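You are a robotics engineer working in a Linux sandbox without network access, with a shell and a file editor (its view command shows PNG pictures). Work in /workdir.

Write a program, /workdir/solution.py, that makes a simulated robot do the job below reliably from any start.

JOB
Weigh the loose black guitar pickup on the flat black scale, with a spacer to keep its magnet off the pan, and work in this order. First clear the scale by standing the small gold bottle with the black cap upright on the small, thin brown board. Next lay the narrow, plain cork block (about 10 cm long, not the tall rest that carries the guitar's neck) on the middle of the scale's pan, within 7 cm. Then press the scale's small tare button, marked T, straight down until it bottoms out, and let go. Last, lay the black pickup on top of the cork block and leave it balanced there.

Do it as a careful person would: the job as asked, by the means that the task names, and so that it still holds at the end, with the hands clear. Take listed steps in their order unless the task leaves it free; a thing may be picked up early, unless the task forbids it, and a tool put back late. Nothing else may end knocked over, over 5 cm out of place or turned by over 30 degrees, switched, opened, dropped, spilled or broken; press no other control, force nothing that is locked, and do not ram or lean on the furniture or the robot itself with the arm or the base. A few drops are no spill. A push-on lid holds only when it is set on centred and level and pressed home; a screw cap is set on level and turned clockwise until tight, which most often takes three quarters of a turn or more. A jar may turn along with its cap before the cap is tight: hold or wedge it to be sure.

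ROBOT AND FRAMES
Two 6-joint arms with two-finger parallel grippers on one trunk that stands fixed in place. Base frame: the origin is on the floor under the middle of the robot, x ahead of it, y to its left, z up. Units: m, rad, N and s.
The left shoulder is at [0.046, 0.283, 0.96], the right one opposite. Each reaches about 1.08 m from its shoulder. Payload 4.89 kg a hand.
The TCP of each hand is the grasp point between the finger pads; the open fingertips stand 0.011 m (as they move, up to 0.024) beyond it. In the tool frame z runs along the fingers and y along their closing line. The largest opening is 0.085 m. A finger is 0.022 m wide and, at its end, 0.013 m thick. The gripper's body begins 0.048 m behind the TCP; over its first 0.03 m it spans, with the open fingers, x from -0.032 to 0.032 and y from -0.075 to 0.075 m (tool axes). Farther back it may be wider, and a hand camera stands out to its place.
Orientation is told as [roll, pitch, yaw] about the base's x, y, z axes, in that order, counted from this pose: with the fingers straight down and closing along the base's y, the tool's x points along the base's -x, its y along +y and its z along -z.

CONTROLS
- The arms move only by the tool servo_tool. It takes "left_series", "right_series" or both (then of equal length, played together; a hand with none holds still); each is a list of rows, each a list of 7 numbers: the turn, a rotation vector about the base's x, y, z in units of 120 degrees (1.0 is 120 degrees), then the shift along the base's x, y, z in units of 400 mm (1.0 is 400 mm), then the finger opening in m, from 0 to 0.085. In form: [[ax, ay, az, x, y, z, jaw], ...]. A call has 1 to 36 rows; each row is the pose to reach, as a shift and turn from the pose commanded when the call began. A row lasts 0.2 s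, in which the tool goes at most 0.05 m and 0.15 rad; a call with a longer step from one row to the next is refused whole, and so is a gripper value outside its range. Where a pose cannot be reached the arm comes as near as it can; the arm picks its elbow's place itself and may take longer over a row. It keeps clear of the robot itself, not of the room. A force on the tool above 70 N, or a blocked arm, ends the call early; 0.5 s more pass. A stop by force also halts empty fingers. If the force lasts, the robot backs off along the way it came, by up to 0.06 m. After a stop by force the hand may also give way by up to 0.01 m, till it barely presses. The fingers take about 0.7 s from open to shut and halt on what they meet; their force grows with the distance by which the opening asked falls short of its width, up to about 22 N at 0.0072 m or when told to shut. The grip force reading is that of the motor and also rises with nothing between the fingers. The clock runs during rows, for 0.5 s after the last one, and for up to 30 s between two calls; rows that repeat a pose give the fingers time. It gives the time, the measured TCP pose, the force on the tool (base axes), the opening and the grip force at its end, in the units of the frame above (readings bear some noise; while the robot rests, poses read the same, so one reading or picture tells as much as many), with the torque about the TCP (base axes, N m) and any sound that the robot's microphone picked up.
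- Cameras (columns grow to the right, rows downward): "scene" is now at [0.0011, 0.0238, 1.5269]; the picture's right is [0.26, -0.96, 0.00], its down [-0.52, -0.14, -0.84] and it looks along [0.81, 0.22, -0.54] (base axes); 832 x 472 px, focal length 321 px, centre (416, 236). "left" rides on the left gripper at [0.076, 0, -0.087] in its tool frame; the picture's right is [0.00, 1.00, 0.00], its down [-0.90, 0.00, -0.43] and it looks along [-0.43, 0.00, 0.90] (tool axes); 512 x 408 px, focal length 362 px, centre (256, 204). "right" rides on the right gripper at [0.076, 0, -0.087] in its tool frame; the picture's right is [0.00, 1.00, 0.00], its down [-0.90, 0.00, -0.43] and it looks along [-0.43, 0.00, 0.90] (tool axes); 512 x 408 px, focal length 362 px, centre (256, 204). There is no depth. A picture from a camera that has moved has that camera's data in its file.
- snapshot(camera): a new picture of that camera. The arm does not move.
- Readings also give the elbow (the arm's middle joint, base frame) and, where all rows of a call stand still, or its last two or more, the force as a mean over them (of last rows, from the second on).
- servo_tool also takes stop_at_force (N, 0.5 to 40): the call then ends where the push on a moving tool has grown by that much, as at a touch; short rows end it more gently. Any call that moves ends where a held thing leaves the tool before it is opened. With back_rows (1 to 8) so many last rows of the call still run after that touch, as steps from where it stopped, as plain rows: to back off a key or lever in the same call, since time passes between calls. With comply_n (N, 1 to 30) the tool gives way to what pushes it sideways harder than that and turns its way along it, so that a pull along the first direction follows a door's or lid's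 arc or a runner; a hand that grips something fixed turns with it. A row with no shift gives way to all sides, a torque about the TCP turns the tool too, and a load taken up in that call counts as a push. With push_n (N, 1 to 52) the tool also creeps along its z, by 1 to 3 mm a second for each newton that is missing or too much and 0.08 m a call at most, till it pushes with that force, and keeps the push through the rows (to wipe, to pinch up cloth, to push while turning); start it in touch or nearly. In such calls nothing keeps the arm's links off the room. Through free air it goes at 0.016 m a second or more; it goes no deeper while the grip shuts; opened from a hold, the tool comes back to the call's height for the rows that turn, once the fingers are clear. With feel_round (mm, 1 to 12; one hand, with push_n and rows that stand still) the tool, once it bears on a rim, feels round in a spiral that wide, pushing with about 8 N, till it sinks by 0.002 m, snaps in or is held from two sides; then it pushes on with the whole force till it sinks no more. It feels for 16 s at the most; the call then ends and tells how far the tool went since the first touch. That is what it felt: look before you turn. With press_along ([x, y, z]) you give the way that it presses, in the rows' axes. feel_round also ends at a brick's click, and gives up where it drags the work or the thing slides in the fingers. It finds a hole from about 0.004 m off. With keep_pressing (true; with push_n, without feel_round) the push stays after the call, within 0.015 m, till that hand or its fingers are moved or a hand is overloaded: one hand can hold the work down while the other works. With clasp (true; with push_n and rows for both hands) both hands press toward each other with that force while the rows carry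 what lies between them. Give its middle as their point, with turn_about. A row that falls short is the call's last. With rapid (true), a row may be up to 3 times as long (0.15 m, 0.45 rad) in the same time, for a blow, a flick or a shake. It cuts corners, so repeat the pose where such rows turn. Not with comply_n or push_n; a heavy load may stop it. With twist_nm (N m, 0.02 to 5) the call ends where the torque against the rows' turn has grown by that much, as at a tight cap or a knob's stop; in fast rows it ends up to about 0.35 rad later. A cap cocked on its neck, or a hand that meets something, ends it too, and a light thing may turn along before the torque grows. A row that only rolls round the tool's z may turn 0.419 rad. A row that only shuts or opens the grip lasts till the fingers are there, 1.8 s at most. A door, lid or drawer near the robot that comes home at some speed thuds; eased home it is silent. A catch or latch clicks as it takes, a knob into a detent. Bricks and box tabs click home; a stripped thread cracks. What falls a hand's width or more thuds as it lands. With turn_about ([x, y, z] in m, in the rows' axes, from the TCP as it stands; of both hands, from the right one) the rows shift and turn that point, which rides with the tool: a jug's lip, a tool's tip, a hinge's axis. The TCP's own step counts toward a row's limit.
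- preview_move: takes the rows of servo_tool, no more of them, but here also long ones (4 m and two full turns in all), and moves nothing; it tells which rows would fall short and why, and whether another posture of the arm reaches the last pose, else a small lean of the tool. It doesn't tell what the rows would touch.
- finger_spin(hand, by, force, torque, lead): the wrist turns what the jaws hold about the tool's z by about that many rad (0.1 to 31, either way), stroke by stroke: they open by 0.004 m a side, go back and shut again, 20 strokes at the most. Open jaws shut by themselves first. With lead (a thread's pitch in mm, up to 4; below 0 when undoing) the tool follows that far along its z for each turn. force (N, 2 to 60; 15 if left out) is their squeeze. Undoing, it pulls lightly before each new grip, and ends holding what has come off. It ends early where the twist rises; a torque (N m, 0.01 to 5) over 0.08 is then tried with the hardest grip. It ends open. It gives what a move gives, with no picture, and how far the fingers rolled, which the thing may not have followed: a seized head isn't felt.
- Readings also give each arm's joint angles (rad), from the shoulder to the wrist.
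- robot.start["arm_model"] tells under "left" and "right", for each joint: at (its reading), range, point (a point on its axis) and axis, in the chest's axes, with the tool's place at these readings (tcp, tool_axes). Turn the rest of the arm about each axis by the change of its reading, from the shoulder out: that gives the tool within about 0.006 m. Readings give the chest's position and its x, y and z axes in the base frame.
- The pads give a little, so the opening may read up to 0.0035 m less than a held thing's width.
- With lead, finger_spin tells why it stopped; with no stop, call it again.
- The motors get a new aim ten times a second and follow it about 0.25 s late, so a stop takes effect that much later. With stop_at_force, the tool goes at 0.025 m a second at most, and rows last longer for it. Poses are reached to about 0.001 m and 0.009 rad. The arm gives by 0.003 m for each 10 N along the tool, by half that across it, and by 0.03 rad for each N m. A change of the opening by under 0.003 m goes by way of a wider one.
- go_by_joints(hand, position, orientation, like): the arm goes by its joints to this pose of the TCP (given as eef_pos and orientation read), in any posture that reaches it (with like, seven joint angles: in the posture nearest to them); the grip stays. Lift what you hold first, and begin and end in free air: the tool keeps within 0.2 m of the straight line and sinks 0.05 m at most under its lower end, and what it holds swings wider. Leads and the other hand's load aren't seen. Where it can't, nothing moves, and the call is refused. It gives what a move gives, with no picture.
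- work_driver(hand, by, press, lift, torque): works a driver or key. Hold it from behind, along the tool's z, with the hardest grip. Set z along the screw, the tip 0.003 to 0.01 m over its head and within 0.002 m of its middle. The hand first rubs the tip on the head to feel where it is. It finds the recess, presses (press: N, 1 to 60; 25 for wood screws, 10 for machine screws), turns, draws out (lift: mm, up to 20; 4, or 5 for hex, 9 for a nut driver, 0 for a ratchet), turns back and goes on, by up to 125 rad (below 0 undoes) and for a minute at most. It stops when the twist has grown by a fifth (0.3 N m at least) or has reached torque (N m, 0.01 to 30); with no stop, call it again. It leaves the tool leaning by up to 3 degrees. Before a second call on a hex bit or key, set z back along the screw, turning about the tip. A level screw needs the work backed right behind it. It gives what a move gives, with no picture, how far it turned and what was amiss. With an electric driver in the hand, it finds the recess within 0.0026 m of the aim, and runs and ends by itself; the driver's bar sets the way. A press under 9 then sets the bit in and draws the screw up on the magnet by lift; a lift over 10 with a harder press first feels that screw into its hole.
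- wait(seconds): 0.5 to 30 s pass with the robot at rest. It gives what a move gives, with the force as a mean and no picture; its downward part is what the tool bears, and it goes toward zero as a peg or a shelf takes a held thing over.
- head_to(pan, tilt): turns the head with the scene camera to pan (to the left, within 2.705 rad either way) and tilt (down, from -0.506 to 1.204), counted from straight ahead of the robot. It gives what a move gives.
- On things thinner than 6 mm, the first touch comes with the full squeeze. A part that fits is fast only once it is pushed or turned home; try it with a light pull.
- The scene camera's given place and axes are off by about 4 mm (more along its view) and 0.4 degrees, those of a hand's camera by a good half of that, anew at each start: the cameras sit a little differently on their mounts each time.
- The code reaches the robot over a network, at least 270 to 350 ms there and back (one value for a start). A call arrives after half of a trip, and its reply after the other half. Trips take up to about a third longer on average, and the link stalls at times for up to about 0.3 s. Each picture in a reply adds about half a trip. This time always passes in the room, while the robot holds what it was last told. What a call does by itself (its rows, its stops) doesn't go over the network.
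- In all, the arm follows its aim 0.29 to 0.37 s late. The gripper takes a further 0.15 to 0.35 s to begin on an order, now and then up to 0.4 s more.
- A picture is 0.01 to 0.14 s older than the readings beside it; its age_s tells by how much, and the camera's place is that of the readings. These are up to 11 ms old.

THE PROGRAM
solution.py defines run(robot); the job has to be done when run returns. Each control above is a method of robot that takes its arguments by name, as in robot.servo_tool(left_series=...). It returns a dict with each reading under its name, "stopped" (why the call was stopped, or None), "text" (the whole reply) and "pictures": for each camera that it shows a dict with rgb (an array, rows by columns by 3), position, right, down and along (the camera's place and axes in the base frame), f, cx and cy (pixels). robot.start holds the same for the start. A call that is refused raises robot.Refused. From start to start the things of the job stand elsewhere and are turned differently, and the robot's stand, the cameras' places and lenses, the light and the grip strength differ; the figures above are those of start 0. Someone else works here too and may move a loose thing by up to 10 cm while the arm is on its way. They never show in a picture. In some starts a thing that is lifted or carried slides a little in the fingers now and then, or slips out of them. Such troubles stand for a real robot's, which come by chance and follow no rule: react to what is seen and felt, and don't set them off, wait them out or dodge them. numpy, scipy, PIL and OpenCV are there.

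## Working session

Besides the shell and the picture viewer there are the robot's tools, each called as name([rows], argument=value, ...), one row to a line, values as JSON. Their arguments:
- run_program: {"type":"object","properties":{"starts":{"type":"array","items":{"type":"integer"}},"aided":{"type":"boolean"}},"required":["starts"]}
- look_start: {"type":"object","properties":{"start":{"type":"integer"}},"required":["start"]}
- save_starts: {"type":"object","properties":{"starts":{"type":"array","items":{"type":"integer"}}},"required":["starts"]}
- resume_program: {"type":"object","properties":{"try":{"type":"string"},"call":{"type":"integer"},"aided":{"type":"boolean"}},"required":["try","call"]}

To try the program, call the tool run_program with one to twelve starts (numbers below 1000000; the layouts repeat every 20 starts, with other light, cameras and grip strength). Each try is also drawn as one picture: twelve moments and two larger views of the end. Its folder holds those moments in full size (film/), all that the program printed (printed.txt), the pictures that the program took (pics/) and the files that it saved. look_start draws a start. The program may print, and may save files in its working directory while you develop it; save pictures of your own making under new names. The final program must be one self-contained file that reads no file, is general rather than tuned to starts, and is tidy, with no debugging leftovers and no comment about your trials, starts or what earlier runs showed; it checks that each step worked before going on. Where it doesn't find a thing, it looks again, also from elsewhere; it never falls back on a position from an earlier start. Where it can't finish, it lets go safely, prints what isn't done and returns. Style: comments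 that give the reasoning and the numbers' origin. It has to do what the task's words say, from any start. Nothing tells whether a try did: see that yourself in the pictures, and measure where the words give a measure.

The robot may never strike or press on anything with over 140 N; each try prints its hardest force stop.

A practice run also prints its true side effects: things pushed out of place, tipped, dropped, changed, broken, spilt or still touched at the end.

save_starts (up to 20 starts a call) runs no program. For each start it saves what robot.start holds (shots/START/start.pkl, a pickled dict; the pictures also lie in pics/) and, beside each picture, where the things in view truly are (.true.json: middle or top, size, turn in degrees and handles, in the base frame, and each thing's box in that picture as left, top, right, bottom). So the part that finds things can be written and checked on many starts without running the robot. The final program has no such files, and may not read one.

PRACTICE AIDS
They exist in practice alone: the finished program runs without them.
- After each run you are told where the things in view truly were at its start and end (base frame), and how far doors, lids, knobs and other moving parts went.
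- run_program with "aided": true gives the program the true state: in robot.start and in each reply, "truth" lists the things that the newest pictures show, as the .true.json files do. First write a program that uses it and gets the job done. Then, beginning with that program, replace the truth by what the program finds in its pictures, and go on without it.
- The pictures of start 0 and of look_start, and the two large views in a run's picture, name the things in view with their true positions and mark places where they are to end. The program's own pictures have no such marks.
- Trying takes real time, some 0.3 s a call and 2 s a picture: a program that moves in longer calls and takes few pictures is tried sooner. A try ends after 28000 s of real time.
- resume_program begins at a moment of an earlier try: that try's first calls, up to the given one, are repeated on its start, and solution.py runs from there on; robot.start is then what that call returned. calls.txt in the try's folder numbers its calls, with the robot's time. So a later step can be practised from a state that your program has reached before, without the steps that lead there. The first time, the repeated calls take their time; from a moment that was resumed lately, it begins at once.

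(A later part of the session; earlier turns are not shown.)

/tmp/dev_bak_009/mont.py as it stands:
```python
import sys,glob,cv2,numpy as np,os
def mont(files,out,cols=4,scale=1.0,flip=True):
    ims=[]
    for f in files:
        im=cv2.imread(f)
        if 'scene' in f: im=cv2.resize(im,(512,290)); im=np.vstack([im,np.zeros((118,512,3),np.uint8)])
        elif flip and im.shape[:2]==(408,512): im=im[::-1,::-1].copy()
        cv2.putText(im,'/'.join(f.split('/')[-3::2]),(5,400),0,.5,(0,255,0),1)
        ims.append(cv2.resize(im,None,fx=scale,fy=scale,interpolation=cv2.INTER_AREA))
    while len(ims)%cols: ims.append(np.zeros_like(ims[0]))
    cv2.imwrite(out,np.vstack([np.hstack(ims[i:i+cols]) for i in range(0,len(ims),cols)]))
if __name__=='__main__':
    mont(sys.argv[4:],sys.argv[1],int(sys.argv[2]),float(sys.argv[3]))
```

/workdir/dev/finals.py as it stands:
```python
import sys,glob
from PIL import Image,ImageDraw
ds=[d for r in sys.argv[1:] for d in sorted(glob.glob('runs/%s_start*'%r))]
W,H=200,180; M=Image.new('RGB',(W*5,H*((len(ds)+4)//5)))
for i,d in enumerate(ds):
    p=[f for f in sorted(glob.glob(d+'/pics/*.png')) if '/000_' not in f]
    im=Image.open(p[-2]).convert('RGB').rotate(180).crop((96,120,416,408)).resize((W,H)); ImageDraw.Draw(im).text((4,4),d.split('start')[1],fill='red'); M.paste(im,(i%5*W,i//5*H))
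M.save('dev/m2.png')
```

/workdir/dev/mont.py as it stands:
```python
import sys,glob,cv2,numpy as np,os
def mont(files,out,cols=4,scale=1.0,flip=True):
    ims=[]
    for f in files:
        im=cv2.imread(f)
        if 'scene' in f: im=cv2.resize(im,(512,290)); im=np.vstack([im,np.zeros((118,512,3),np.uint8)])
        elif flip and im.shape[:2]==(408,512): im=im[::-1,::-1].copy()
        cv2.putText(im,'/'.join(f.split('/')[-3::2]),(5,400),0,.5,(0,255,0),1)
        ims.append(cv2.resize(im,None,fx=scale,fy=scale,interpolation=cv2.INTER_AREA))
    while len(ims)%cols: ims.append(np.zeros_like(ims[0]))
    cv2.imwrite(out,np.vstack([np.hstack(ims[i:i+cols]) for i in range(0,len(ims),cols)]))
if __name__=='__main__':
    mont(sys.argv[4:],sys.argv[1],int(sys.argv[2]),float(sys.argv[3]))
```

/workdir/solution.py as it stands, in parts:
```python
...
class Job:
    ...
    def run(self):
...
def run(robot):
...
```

run_program(starts=[5041,5152,5263,5374,5485,5596,5607,5718,5829,5930])

```text
start 5041: the program ran to its end; ended at 178 s after 75 calls; force stops 0; side effects: none; picture: runs/031_start5041/film.png
truly, at the start (base frame, m): gold touch-up bottle middle [0.778, 0.0, 0.909], turned -90.0 degrees; fibreboard offcut middle [0.727, 0.471, 0.863], turned -111.0 degrees; cork block middle [0.754, 0.245, 0.879], turned 84.0 degrees; parts scale pan top [0.778, 0.0, 0.878], turned -90.0 degrees; parts scale tare button middle [0.674, -0.055, 0.879], slid to -0.0 (shut 0.0, open 0.002); black spare pickup middle [0.767, -0.159, 0.87], turned -149.0 degrees; gold touch-up bottle cap middle [0.778, 0.0, 0.94], turned -90.0 degrees; parts scale middle [0.76, 0.0, 0.869], turned -90.0 degrees
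truly, at the end (base frame, m): gold touch-up bottle middle [0.727, 0.475, 0.897], turned -84.0 degrees; fibreboard offcut middle [0.727, 0.471, 0.863], turned -111.0 degrees; cork block middle [0.782, 0.004, 0.897], turned 90.0 degrees; parts scale pan top [0.778, 0.0, 0.878], turned -90.0 degrees; parts scale tare button middle [0.674, -0.055, 0.879], slid to -0.0 (shut 0.0, open 0.002); black spare pickup middle [0.781, 0.0, 0.926], turned -89.0 degrees; gold touch-up bottle cap middle [0.727, 0.475, 0.928], turned -84.0 degrees
truly, parts that move: parts scale tare button slides from 0 (shut) to 2 (open) mm: -0 at the start, -0 to 2 on the way, -0 at the end; pickup selector switch turns from -22 (shut) to 22 (open) degrees: -0 at the start, -0 to -0 on the way, -0 at the end; bass thumbwheel turns from 0 (shut) to 360 (open) degrees: 0 at the start, 0 to 0 on the way, 0 at the end; tailpiece turns from 0 (shut) to 110 (open) degrees: -0 at the start, -0 to -0 on the way, -0 at the end; top tool chest drawer slides from 0 (shut) to 375 (open) mm: 0 at the start, 0 to 0 on the way, 0 at the end; neck volume knob turns from 0 (shut) to 300 (open) degrees: 0 at the start, 0 to 0 on the way, 0 at the end; second tool chest drawer slides from 0 (shut) to 375 (open) mm: 0 at the start, 0 to 0 on the way, 0 at the end
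Done: bottle on the board, cork on the pan, scale tared, pickup on the cork.

start 5152: the program ran to its end; ended at 191 s after 84 calls; force stops 0; side effects: none; picture: runs/031_start5152/film.png
truly, at the start (base frame, m): gold touch-up bottle middle [0.778, 0.0, 0.909], turned -90.0 degrees; fibreboard offcut middle [0.821, 0.492, 0.863], turned -6.0 degrees; cork block middle [0.829, 0.345, 0.879], turned 83.0 degrees; parts scale pan top [0.778, 0.0, 0.878], turned -90.0 degrees; parts scale tare button middle [0.674, -0.055, 0.879], slid to -0.0 (shut 0.0, open 0.002); black spare pickup middle [0.758, -0.146, 0.87], turned 6.0 degrees; gold touch-up bottle cap middle [0.778, 0.0, 0.94], turned -90.0 degrees; parts scale middle [0.76, 0.0, 0.869], turned -90.0 degrees
truly, at the end (base frame, m): gold touch-up bottle middle [0.824, 0.494, 0.897], turned -87.0 degrees; fibreboard offcut middle [0.821, 0.492, 0.863], turned -6.0 degrees; cork block middle [0.778, -0.002, 0.897], turned 90.0 degrees; parts scale pan top [0.778, 0.0, 0.878], turned -90.0 degrees; black spare pickup middle [0.78, -0.005, 0.926], turned 91.0 degrees; gold touch-up bottle cap middle [0.824, 0.494, 0.928], turned -87.0 degrees
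truly, parts that move: parts scale tare button slides from 0 (shut) to 2 (open) mm: -0 at the start, -0 to 2 on the way, -0 at the end; spare pot's shaft turns from 0 (shut) to 300 (open) degrees: 0 at the start, 0 to 0 on the way, 0 at the end; pickup selector switch turns from -22 (shut) to 22 (open) degrees: -0 at the start, -0 to -0 on the way, -0 at the end; bass thumbwheel turns from 0 (shut) to 360 (open) degrees: 0 at the start, 0 to 0 on the way, 0 at the end; tailpiece turns from 0 (shut) to 110 (open) degrees: -0 at the start, -0 to -0 on the way, -0 at the end; top tool chest drawer slides from 0 (shut) to 375 (open) mm: 0 at the start, 0 to 0 on the way, 0 at the end; neck volume knob turns from 0 (shut) to 300 (open) degrees: 0 at the start, 0 to 0 on the way, 0 at the end; neck tone knob turns from 0 (shut) to 300 (open) degrees: 0 at the start, 0 to 0 on the way, 0 at the end
Done: bottle on the board, cork on the pan, scale tared, pickup on the cork.

start 5263: the program ran to its end; ended at 180 s after 77 calls; force stops 0; side effects: none; picture: runs/031_start5263/film.png
truly, at the start (base frame, m): gold touch-up bottle middle [0.778, -0.05, 0.909], turned -90.0 degrees; fibreboard offcut middle [0.678, 0.397, 0.863], turned -139.0 degrees; cork block middle [0.665, 0.107, 0.879], turned -168.0 degrees; parts scale pan top [0.778, -0.05, 0.878], turned -90.0 degrees; parts scale tare button middle [0.674, -0.105, 0.879], slid to -0.0 (shut 0.0, open 0.002); black spare pickup middle [0.707, -0.309, 0.87], turned 84.0 degrees; gold touch-up bottle cap middle [0.778, -0.05, 0.94], turned -90.0 degrees; parts scale middle [0.76, -0.05, 0.869], turned -90.0 degrees
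truly, at the end (base frame, m): gold touch-up bottle middle [0.68, 0.398, 0.897], turned -91.0 degrees; fibreboard offcut middle [0.678, 0.397, 0.863], turned -139.0 degrees; cork block middle [0.778, -0.057, 0.897], turned -92.0 degrees; parts scale pan top [0.778, -0.05, 0.878], turned -90.0 degrees; parts scale tare button middle [0.674, -0.105, 0.879], slid to -0.0 (shut 0.0, open 0.002); black spare pickup middle [0.781, -0.053, 0.926], turned 87.0 degrees; gold touch-up bottle cap middle [0.68, 0.398, 0.928], turned -91.0 degrees
truly, parts that move: parts scale tare button slides from 0 (shut) to 2 (open) mm: -0 at the start, -0 to 2 on the way, -0 at the end; pickup selector switch turns from -22 (shut) to 22 (open) degrees: -0 at the start, -0 to -0 on the way, -0 at the end; bass thumbwheel turns from 0 (shut) to 360 (open) degrees: 0 at the start, 0 to 0 on the way, 0 at the end; tailpiece turns from 0 (shut) to 110 (open) degrees: -0 at the start, -0 to -0 on the way, -0 at the end; top tool chest drawer slides from 0 (shut) to 375 (open) mm: 0 at the start, 0 to 0 on the way, 0 at the end; second tool chest drawer slides from 0 (shut) to 375 (open) mm: 0 at the start, 0 to 0 on the way, 0 at the end
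Done: bottle on the board, cork on the pan, scale tared, pickup on the cork.

start 5374: the program ran to its end; ended at 181 s after 79 calls; force stops 0; side effects: none; picture: runs/031_start5374/film.png
truly, at the start (base frame, m): gold touch-up bottle middle [0.828, -0.05, 0.909], turned -90.0 degrees; fibreboard offcut middle [0.807, 0.359, 0.863], turned -137.0 degrees; cork block middle [0.845, 0.137, 0.879], turned -13.0 degrees; parts scale pan top [0.828, -0.05, 0.878], turned -90.0 degrees; parts scale tare button middle [0.724, -0.105, 0.879], slid to -0.0 (shut 0.0, open 0.002); black spare pickup middle [0.837, -0.477, 0.87], turned 0.0 degrees; gold touch-up bottle cap middle [0.828, -0.05, 0.94], turned -90.0 degrees
truly, at the end (base frame, m): gold touch-up bottle middle [0.808, 0.36, 0.897], turned -89.0 degrees; fibreboard offcut middle [0.807, 0.359, 0.863], turned -137.0 degrees; cork block middle [0.823, -0.053, 0.897], turned -89.0 degrees; parts scale pan top [0.828, -0.05, 0.878], turned -90.0 degrees; black spare pickup middle [0.824, -0.05, 0.926], turned 91.0 degrees; gold touch-up bottle cap middle [0.808, 0.36, 0.928], turned -89.0 degrees
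truly, parts that move: parts scale tare button slides from 0 (shut) to 2 (open) mm: -0 at the start, -0 to 2 on the way, -0 at the end; pickup selector switch turns from -22 (shut) to 22 (open) degrees: -0 at the start, -0 to -0 on the way, -0 at the end; bass thumbwheel turns from 0 (shut) to 360 (open) degrees: 0 at the start, 0 to 0 on the way, 0 at the end; tailpiece turns from 0 (shut) to 110 (open) degrees: -0 at the start, -0 to -0 on the way, -0 at the end; top tool chest drawer slides from 0 (shut) to 375 (open) mm: 0 at the start, 0 to 0 on the way, 0 at the end; second tool chest drawer slides from 0 (shut) to 375 (open) mm: 0 at the start, 0 to 0 on the way, 0 at the end; soldering station switch turns from -20 (shut) to 20 (open) degrees: -20 at the start, -20 to -20 on the way, -20 at the end; heat dial turns from 0 (shut) to 180 (open) degrees: 0 at the start, 0 to 0 on the way, 0 at the end
Done: bottle on the board, cork on the pan, scale tared, pickup on the cork.

start 5485: the program ran to its end; ended at 167 s after 78 calls; force stops 0; side effects: none; picture: runs/031_start5485/film.png
truly, at the start (base frame, m): gold touch-up bottle middle [0.728, -0.05, 0.909], turned -90.0 degrees; fibreboard offcut middle [0.637, 0.359, 0.863], turned -14.0 degrees; cork block middle [0.743, 0.085, 0.879], turned 161.0 degrees; parts scale pan top [0.728, -0.05, 0.878], turned -90.0 degrees; parts scale tare button middle [0.624, -0.105, 0.879], slid to -0.0 (shut 0.0, open 0.002); black spare pickup middle [0.767, -0.239, 0.87], turned -28.0 degrees; gold touch-up bottle cap middle [0.728, -0.05, 0.94], turned -90.0 degrees; parts scale middle [0.71, -0.05, 0.869], turned -90.0 degrees
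truly, at the end (base frame, m): gold touch-up bottle middle [0.637, 0.359, 0.897], turned -85.0 degrees; fibreboard offcut middle [0.637, 0.359, 0.863], turned -14.0 degrees; cork block middle [0.734, -0.048, 0.897], turned 89.0 degrees; parts scale pan top [0.728, -0.05, 0.878], turned -90.0 degrees; black spare pickup middle [0.735, -0.05, 0.926], turned -89.0 degrees; gold touch-up bottle cap middle [0.637, 0.359, 0.928], turned -85.0 degrees
truly, parts that move: parts scale tare button slides from 0 (shut) to 2 (open) mm: -0 at the start, -0 to 2 on the way, -0 at the end; pickup selector switch turns from -22 (shut) to 22 (open) degrees: -0 at the start, -0 to -0 on the way, -0 at the end; bass thumbwheel turns from 0 (shut) to 360 (open) degrees: 0 at the start, 0 to 0 on the way, 0 at the end; tailpiece turns from 0 (shut) to 110 (open) degrees: -0 at the start, -0 to -0 on the way, -0 at the end; top tool chest drawer slides from 0 (shut) to 375 (open) mm: 0 at the start, 0 to 0 on the way, 0 at the end; neck volume knob turns from 0 (shut) to 300 (open) degrees: 0 at the start, 0 to 0 on the way, 0 at the end; second tool chest drawer slides from 0 (shut) to 375 (open) mm: 0 at the start, 0 to 0 on the way, 0 at the end; soldering station switch turns from -20 (shut) to 20 (open) degrees: -20 at the start, -20 to -20 on the way, -20 at the end
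Done: bottle on the board, cork on the pan, scale tared, pickup on the cork.

start 5596: the program ran to its end; ended at 166 s after 79 calls; force stops 0; side effects: none; picture: runs/031_start5596/film.png
truly, at the start (base frame, m): gold touch-up bottle middle [0.728, -0.05, 0.909], turned -90.0 degrees; fibreboard offcut middle [0.745, 0.277, 0.863], turned 113.0 degrees; cork block middle [0.689, 0.127, 0.879], turned -68.0 degrees; parts scale pan top [0.728, -0.05, 0.878], turned -90.0 degrees; parts scale tare button middle [0.624, -0.105, 0.879], slid to -0.0 (shut 0.0, open 0.002); black spare pickup middle [0.744, -0.41, 0.87], turned 85.0 degrees; gold touch-up bottle cap middle [0.728, -0.05, 0.94], turned -90.0 degrees; parts scale middle [0.71, -0.05, 0.869], turned -90.0 degrees; green battery middle [0.86, 0.015, 0.887], turned -90.0 degrees
truly, at the end (base frame, m): gold touch-up bottle middle [0.746, 0.276, 0.897], turned -88.0 degrees; fibreboard offcut middle [0.745, 0.277, 0.863], turned 113.0 degrees; cork block middle [0.729, -0.052, 0.897], turned -90.0 degrees; parts scale pan top [0.728, -0.05, 0.878], turned -90.0 degrees; black spare pickup middle [0.732, -0.055, 0.926], turned 90.0 degrees; gold touch-up bottle cap middle [0.746, 0.276, 0.928], turned -88.0 degrees
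truly, parts that move: parts scale tare button slides from 0 (shut) to 2 (open) mm: -0 at the start, -0 to 2 on the way, -0 at the end; pickup selector switch turns from -22 (shut) to 22 (open) degrees: -0 at the start, -0 to -0 on the way, -0 at the end; bass thumbwheel turns from 0 (shut) to 360 (open) degrees: 0 at the start, 0 to 0 on the way, 0 at the end; tailpiece turns from 0 (shut) to 110 (open) degrees: -0 at the start, -0 to -0 on the way, -0 at the end; top tool chest drawer slides from 0 (shut) to 375 (open) mm: 0 at the start, 0 to 0 on the way, 0 at the end; neck volume knob turns from 0 (shut) to 300 (open) degrees: 0 at the start, 0 to 0 on the way, 0 at the end; neck tone knob turns from 0 (shut) to 300 (open) degrees: 0 at the start, 0 to 0 on the way, 0 at the end; second tool chest drawer slides from 0 (shut) to 375 (open) mm: 0 at the start, 0 to 0 on the way, 0 at the end
Done: bottle on the board, cork on the pan, scale tared, pickup on the cork.

start 5607: the program ran to its end; ended at 191 s after 84 calls; force stops 0; side effects: none; picture: runs/031_start5607/film.png
truly, at the start (base frame, m): gold touch-up bottle middle [0.778, -0.05, 0.909], turned -90.0 degrees; fibreboard offcut middle [0.813, 0.265, 0.863], turned -120.0 degrees; cork block middle [0.67, 0.11, 0.879], turned 121.0 degrees; parts scale pan top [0.778, -0.05, 0.878], turned -90.0 degrees; parts scale tare button middle [0.674, -0.105, 0.879], slid to -0.0 (shut 0.0, open 0.002); black spare pickup middle [0.771, -0.437, 0.87], turned -177.0 degrees; gold touch-up bottle cap middle [0.778, -0.05, 0.94], turned -90.0 degrees; parts scale middle [0.76, -0.05, 0.869], turned -90.0 degrees
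truly, at the end (base frame, m): gold touch-up bottle middle [0.815, 0.266, 0.897], turned -74.0 degrees; fibreboard offcut middle [0.813, 0.265, 0.863], turned -120.0 degrees; cork block middle [0.778, -0.045, 0.897], turned 90.0 degrees; parts scale pan top [0.778, -0.05, 0.878], turned -90.0 degrees; black spare pickup middle [0.772, -0.034, 0.926], turned -89.0 degrees
truly, parts that move: parts scale tare button slides from 0 (shut) to 2 (open) mm: -0 at the start, -0 to 2 on the way, -0 at the end; pickup selector switch turns from -22 (shut) to 22 (open) degrees: -0 at the start, -0 to -0 on the way, -0 at the end; bass thumbwheel turns from 0 (shut) to 360 (open) degrees: 0 at the start, 0 to 0 on the way, 0 at the end; tailpiece turns from 0 (shut) to 110 (open) degrees: -0 at the start, -0 to -0 on the way, -0 at the end; top tool chest drawer slides from 0 (shut) to 375 (open) mm: 0 at the start, 0 to 0 on the way, 0 at the end; neck volume knob turns from 0 (shut) to 300 (open) degrees: 0 at the start, 0 to 0 on the way, 0 at the end; neck tone knob turns from 0 (shut) to 300 (open) degrees: 0 at the start, 0 to 0 on the way, 0 at the end; second tool chest drawer slides from 0 (shut) to 375 (open) mm: 0 at the start, 0 to 0 on the way, 0 at the end
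Done: bottle on the board, cork on the pan, scale tared, pickup on the cork.

start 5718: the program ran to its end; ended at 175 s after 81 calls; force stops 0; side effects: none; picture: runs/031_start5718/film.png
truly, at the start (base frame, m): gold touch-up bottle middle [0.728, -0.05, 0.909], turned -90.0 degrees; fibreboard offcut middle [0.668, 0.292, 0.863], turned 14.0 degrees; cork block middle [0.729, 0.4, 0.879], turned -155.0 degrees; parts scale pan top [0.728, -0.05, 0.878], turned -90.0 degrees; parts scale tare button middle [0.624, -0.105, 0.879], slid to -0.0 (shut 0.0, open 0.002); black spare pickup middle [0.612, -0.478, 0.87], turned -107.0 degrees; gold touch-up bottle cap middle [0.728, -0.05, 0.94], turned -90.0 degrees; parts scale middle [0.71, -0.05, 0.869], turned -90.0 degrees
truly, at the end (base frame, m): gold touch-up bottle middle [0.67, 0.293, 0.897], turned -91.0 degrees; fibreboard offcut middle [0.668, 0.292, 0.863], turned 14.0 degrees; cork block middle [0.728, -0.05, 0.897], turned -90.0 degrees; parts scale pan top [0.728, -0.05, 0.878], turned -90.0 degrees; parts scale tare button middle [0.624, -0.105, 0.879], slid to -0.0 (shut 0.0, open 0.002); black spare pickup middle [0.728, -0.049, 0.926], turned -90.0 degrees; gold touch-up bottle cap middle [0.67, 0.293, 0.928], turned -91.0 degrees
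truly, parts that move: parts scale tare button slides from 0 (shut) to 2 (open) mm: -0 at the start, -0 to 2 on the way, -0 at the end; pickup selector switch turns from -22 (shut) to 22 (open) degrees: -0 at the start, -0 to -0 on the way, -0 at the end; bass thumbwheel turns from 0 (shut) to 360 (open) degrees: 0 at the start, 0 to 0 on the way, 0 at the end; tailpiece turns from 0 (shut) to 110 (open) degrees: -0 at the start, -0 to -0 on the way, -0 at the end; top tool chest drawer slides from 0 (shut) to 375 (open) mm: 0 at the start, 0 to 0 on the way, 0 at the end; neck volume knob turns from 0 (shut) to 300 (open) degrees: 0 at the start, 0 to 0 on the way, 0 at the end; neck tone knob turns from 0 (shut) to 300 (open) degrees: 0 at the start, 0 to 0 on the way, 0 at the end; second tool chest drawer slides from 0 (shut) to 375 (open) mm: 0 at the start, 0 to 0 on the way, 0 at the end
Done: bottle on the board, cork on the pan, scale tared, pickup on the cork.

start 5829: the program ran to its end; ended at 168 s after 76 calls; force stops 0; side effects: none; picture: runs/031_start5829/film.png
truly, at the start (base frame, m): gold touch-up bottle middle [0.778, -0.1, 0.909], turned -90.0 degrees; fibreboard offcut middle [0.718, 0.185, 0.863], turned -169.0 degrees; cork block middle [0.709, 0.072, 0.879], turned -37.0 degrees; parts scale pan top [0.778, -0.1, 0.878], turned -90.0 degrees; parts scale tare button middle [0.674, -0.155, 0.879], slid to -0.0 (shut 0.0, open 0.002); black spare pickup middle [0.691, -0.433, 0.87], turned -80.0 degrees; gold touch-up bottle cap middle [0.778, -0.1, 0.94], turned -90.0 degrees; parts scale middle [0.76, -0.1, 0.869], turned -90.0 degrees
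truly, at the end (base frame, m): gold touch-up bottle middle [0.717, 0.187, 0.897], turned -89.0 degrees; fibreboard offcut middle [0.718, 0.185, 0.863], turned -169.0 degrees; cork block middle [0.782, -0.103, 0.897], turned -90.0 degrees; parts scale pan top [0.778, -0.1, 0.878], turned -90.0 degrees; black spare pickup middle [0.779, -0.106, 0.926], turned -90.0 degrees; gold touch-up bottle cap middle [0.717, 0.187, 0.928], turned -89.0 degrees
truly, parts that move: parts scale tare button slides from 0 (shut) to 2 (open) mm: -0 at the start, -0 to 2 on the way, -0 at the end; pickup selector switch turns from -22 (shut) to 22 (open) degrees: -0 at the start, -0 to -0 on the way, -0 at the end; bass thumbwheel turns from 0 (shut) to 360 (open) degrees: 0 at the start, 0 to 0 on the way, 0 at the end; tailpiece turns from 0 (shut) to 110 (open) degrees: -0 at the start, -0 to -0 on the way, -0 at the end; top tool chest drawer slides from 0 (shut) to 375 (open) mm: 0 at the start, 0 to 0 on the way, 0 at the end; neck volume knob turns from 0 (shut) to 300 (open) degrees: 0 at the start, 0 to 0 on the way, 0 at the end; second tool chest drawer slides from 0 (shut) to 375 (open) mm: 0 at the start, 0 to 0 on the way, 0 at the end; third tool chest drawer slides from 0 (shut) to 375 (open) mm: 0 at the start, 0 to 0 on the way, 0 at the end
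Done: bottle on the board, cork on the pan, scale tared, pickup on the cork.

start 5930: the program ran to its end; ended at 191 s after 78 calls; force stops 0; side effects: none; picture: runs/031_start5930/film.png
truly, at the start (base frame, m): gold touch-up bottle middle [0.828, -0.05, 0.909], turned -90.0 degrees; fibreboard offcut middle [0.73, 0.465, 0.863], turned -129.0 degrees; cork block middle [0.761, 0.114, 0.879], turned 179.0 degrees; parts scale pan top [0.828, -0.05, 0.878], turned -90.0 degrees; parts scale tare button middle [0.724, -0.105, 0.879], slid to -0.0 (shut 0.0, open 0.002); black spare pickup middle [0.782, -0.467, 0.87], turned -11.0 degrees; gold touch-up bottle cap middle [0.828, -0.05, 0.94], turned -90.0 degrees
truly, at the end (base frame, m): gold touch-up bottle middle [0.73, 0.467, 0.897], turned -89.0 degrees; fibreboard offcut middle [0.73, 0.465, 0.863], turned -129.0 degrees; cork block middle [0.829, -0.05, 0.897], turned -89.0 degrees; parts scale pan top [0.828, -0.05, 0.878], turned -90.0 degrees; black spare pickup middle [0.826, -0.048, 0.926], turned -87.0 degrees; gold touch-up bottle cap middle [0.73, 0.467, 0.928], turned -89.0 degrees
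truly, parts that move: parts scale tare button slides from 0 (shut) to 2 (open) mm: -0 at the start, -0 to 2 on the way, -0 at the end; pickup selector switch turns from -22 (shut) to 22 (open) degrees: -0 at the start, -0 to -0 on the way, -0 at the end; bass thumbwheel turns from 0 (shut) to 360 (open) degrees: 0 at the start, 0 to 0 on the way, 0 at the end; tailpiece turns from 0 (shut) to 110 (open) degrees: -0 at the start, -0 to -0 on the way, -0 at the end; top tool chest drawer slides from 0 (shut) to 375 (open) mm: 0 at the start, 0 to 0 on the way, 0 at the end; second tool chest drawer slides from 0 (shut) to 375 (open) mm: 0 at the start, 0 to 0 on the way, 0 at the end; spare pot's shaft turns from 0 (shut) to 300 (open) degrees: 0 at the start, 0 to 0 on the way, 0 at the end; third tool chest drawer slides from 0 (shut) to 375 (open) mm: 0 at the start, 0 to 0 on the way, 0 at the end
Done: bottle on the board, cork on the pan, scale tared, pickup on the cork.
```

```bash
cd /workdir && for d in runs/031_*; do echo -n "${d#runs/} snaps=$(grep -c snapshot $d/calls.txt) "; awk '{printf "%s", ($4=="snapshot"?"P":".")}' $d/calls.txt; echo; done; python3 dev/finals.py 031
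```

```text
031_start5041 snaps=18 ..P.P..P.P.P.....P........P.P.P...P..........P.P......P.P..P...P......P..P.
031_start5152 snaps=21 ..P.P..P.P.P.....P.......P.P.P.P.P.P.....P..........P.P......P.P..P...P........P..P.
031_start5263 snaps=18 ..P.P..P.P.P.....P.......P.P..P...P...........P.P......P.P.P...P........P..P.
031_start5374 snaps=18 ..P.P..P.P.P.....P........P.P.P...P..........P.P......P..P.P...P..........P..P.
031_start5485 snaps=18 ..P.P..P.P.P.....P.......P.P.P...P...........P.P......P..P.P.....P.......P..P.
031_start5596 snaps=18 ..P.P..P.P.P.....P........P.P.P...P...........P.P......P..P.P...P.........P..P.
031_start5607 snaps=18 ..P.P..P.P.P.....P........P.P.P...P.............P.P......P..P.P...P............P..P.
031_start5718 snaps=18 ..P.P..P.P.P.......P.......P.P.P.....P..........P.P......P..P.P...P.........P..P.
031_start5829 snaps=18 ..P.P..P.P.P.....P.......P.P..P...P...........P.P......P.P.P...P........P.P.
031_start5930 snaps=18 ..P.P..P.P.P.....P.......P.P..P...P...........P.P......P.P.P...P.........P..P.
```

View /workdir/dev/m2.png

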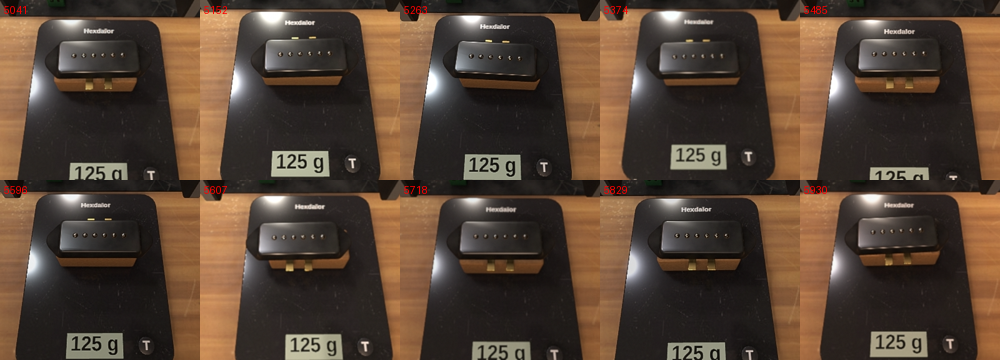

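```bash
cd /workdir && python3 - <<'E'
import sys,glob; sys.path.insert(0,'dev')
from mont import mont
def sel(run,a,b):
    d='runs/%s_start%s'%tuple(run.split('_'))
    p=[f for f in sorted(glob.glob(d+'/pics/*.png')) if '/000_' not in f]
    return p[a:b]
mont(sel('031_5152',7,14)+sel('029_286',7,14)+sel('031_5607',8,11)+sel('031_5607',13,17)+[sel('029_%d'%s,-2,-1)[0] for s in(102,238,270,286)],'dev/m1.png',7,.45)
E
cmp solution.py runs/031_start5930/solution.py && echo final file is the tested one
```

```text
final file is the tested one
```

View /workdir/dev/m1.png

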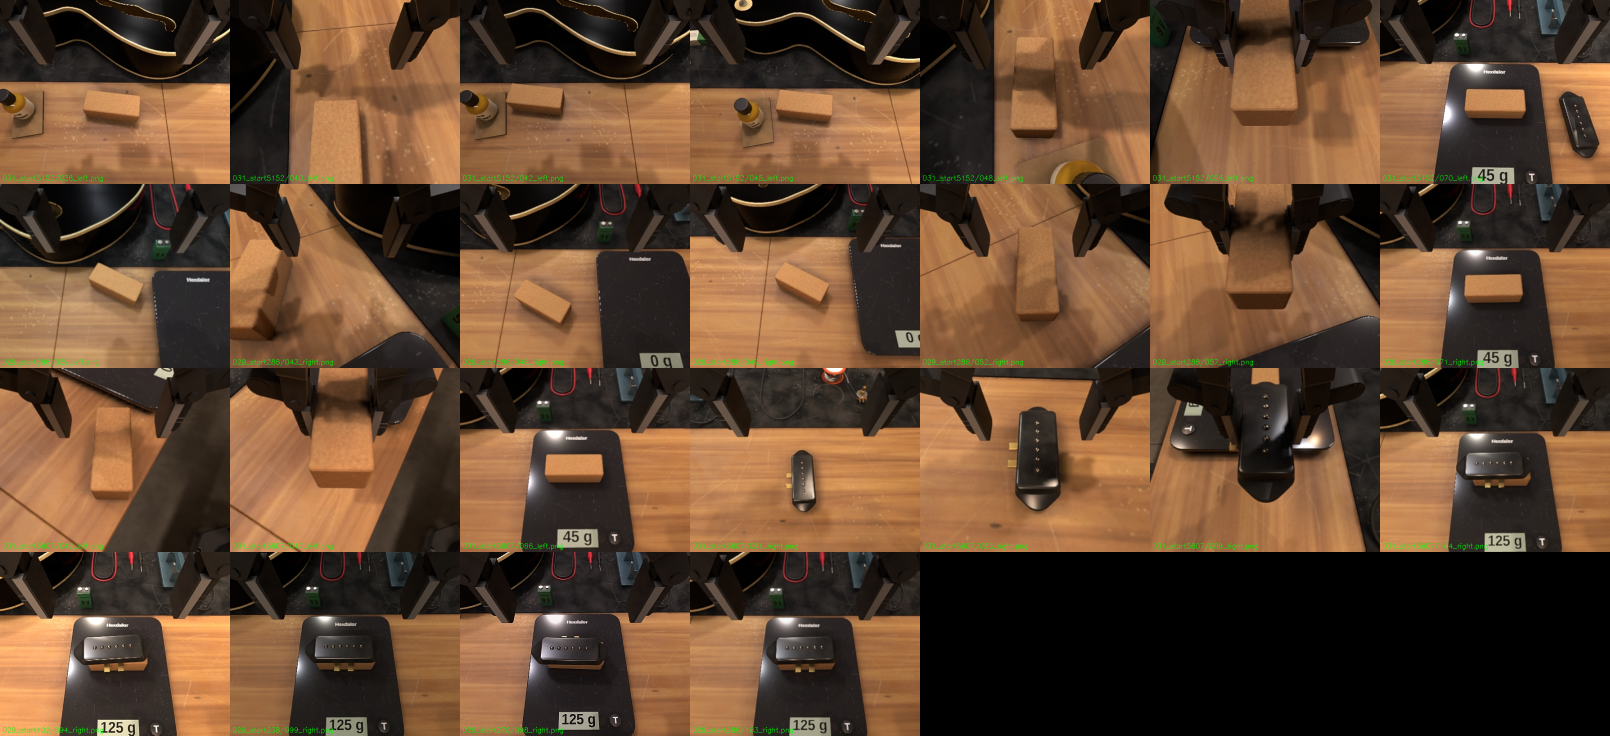

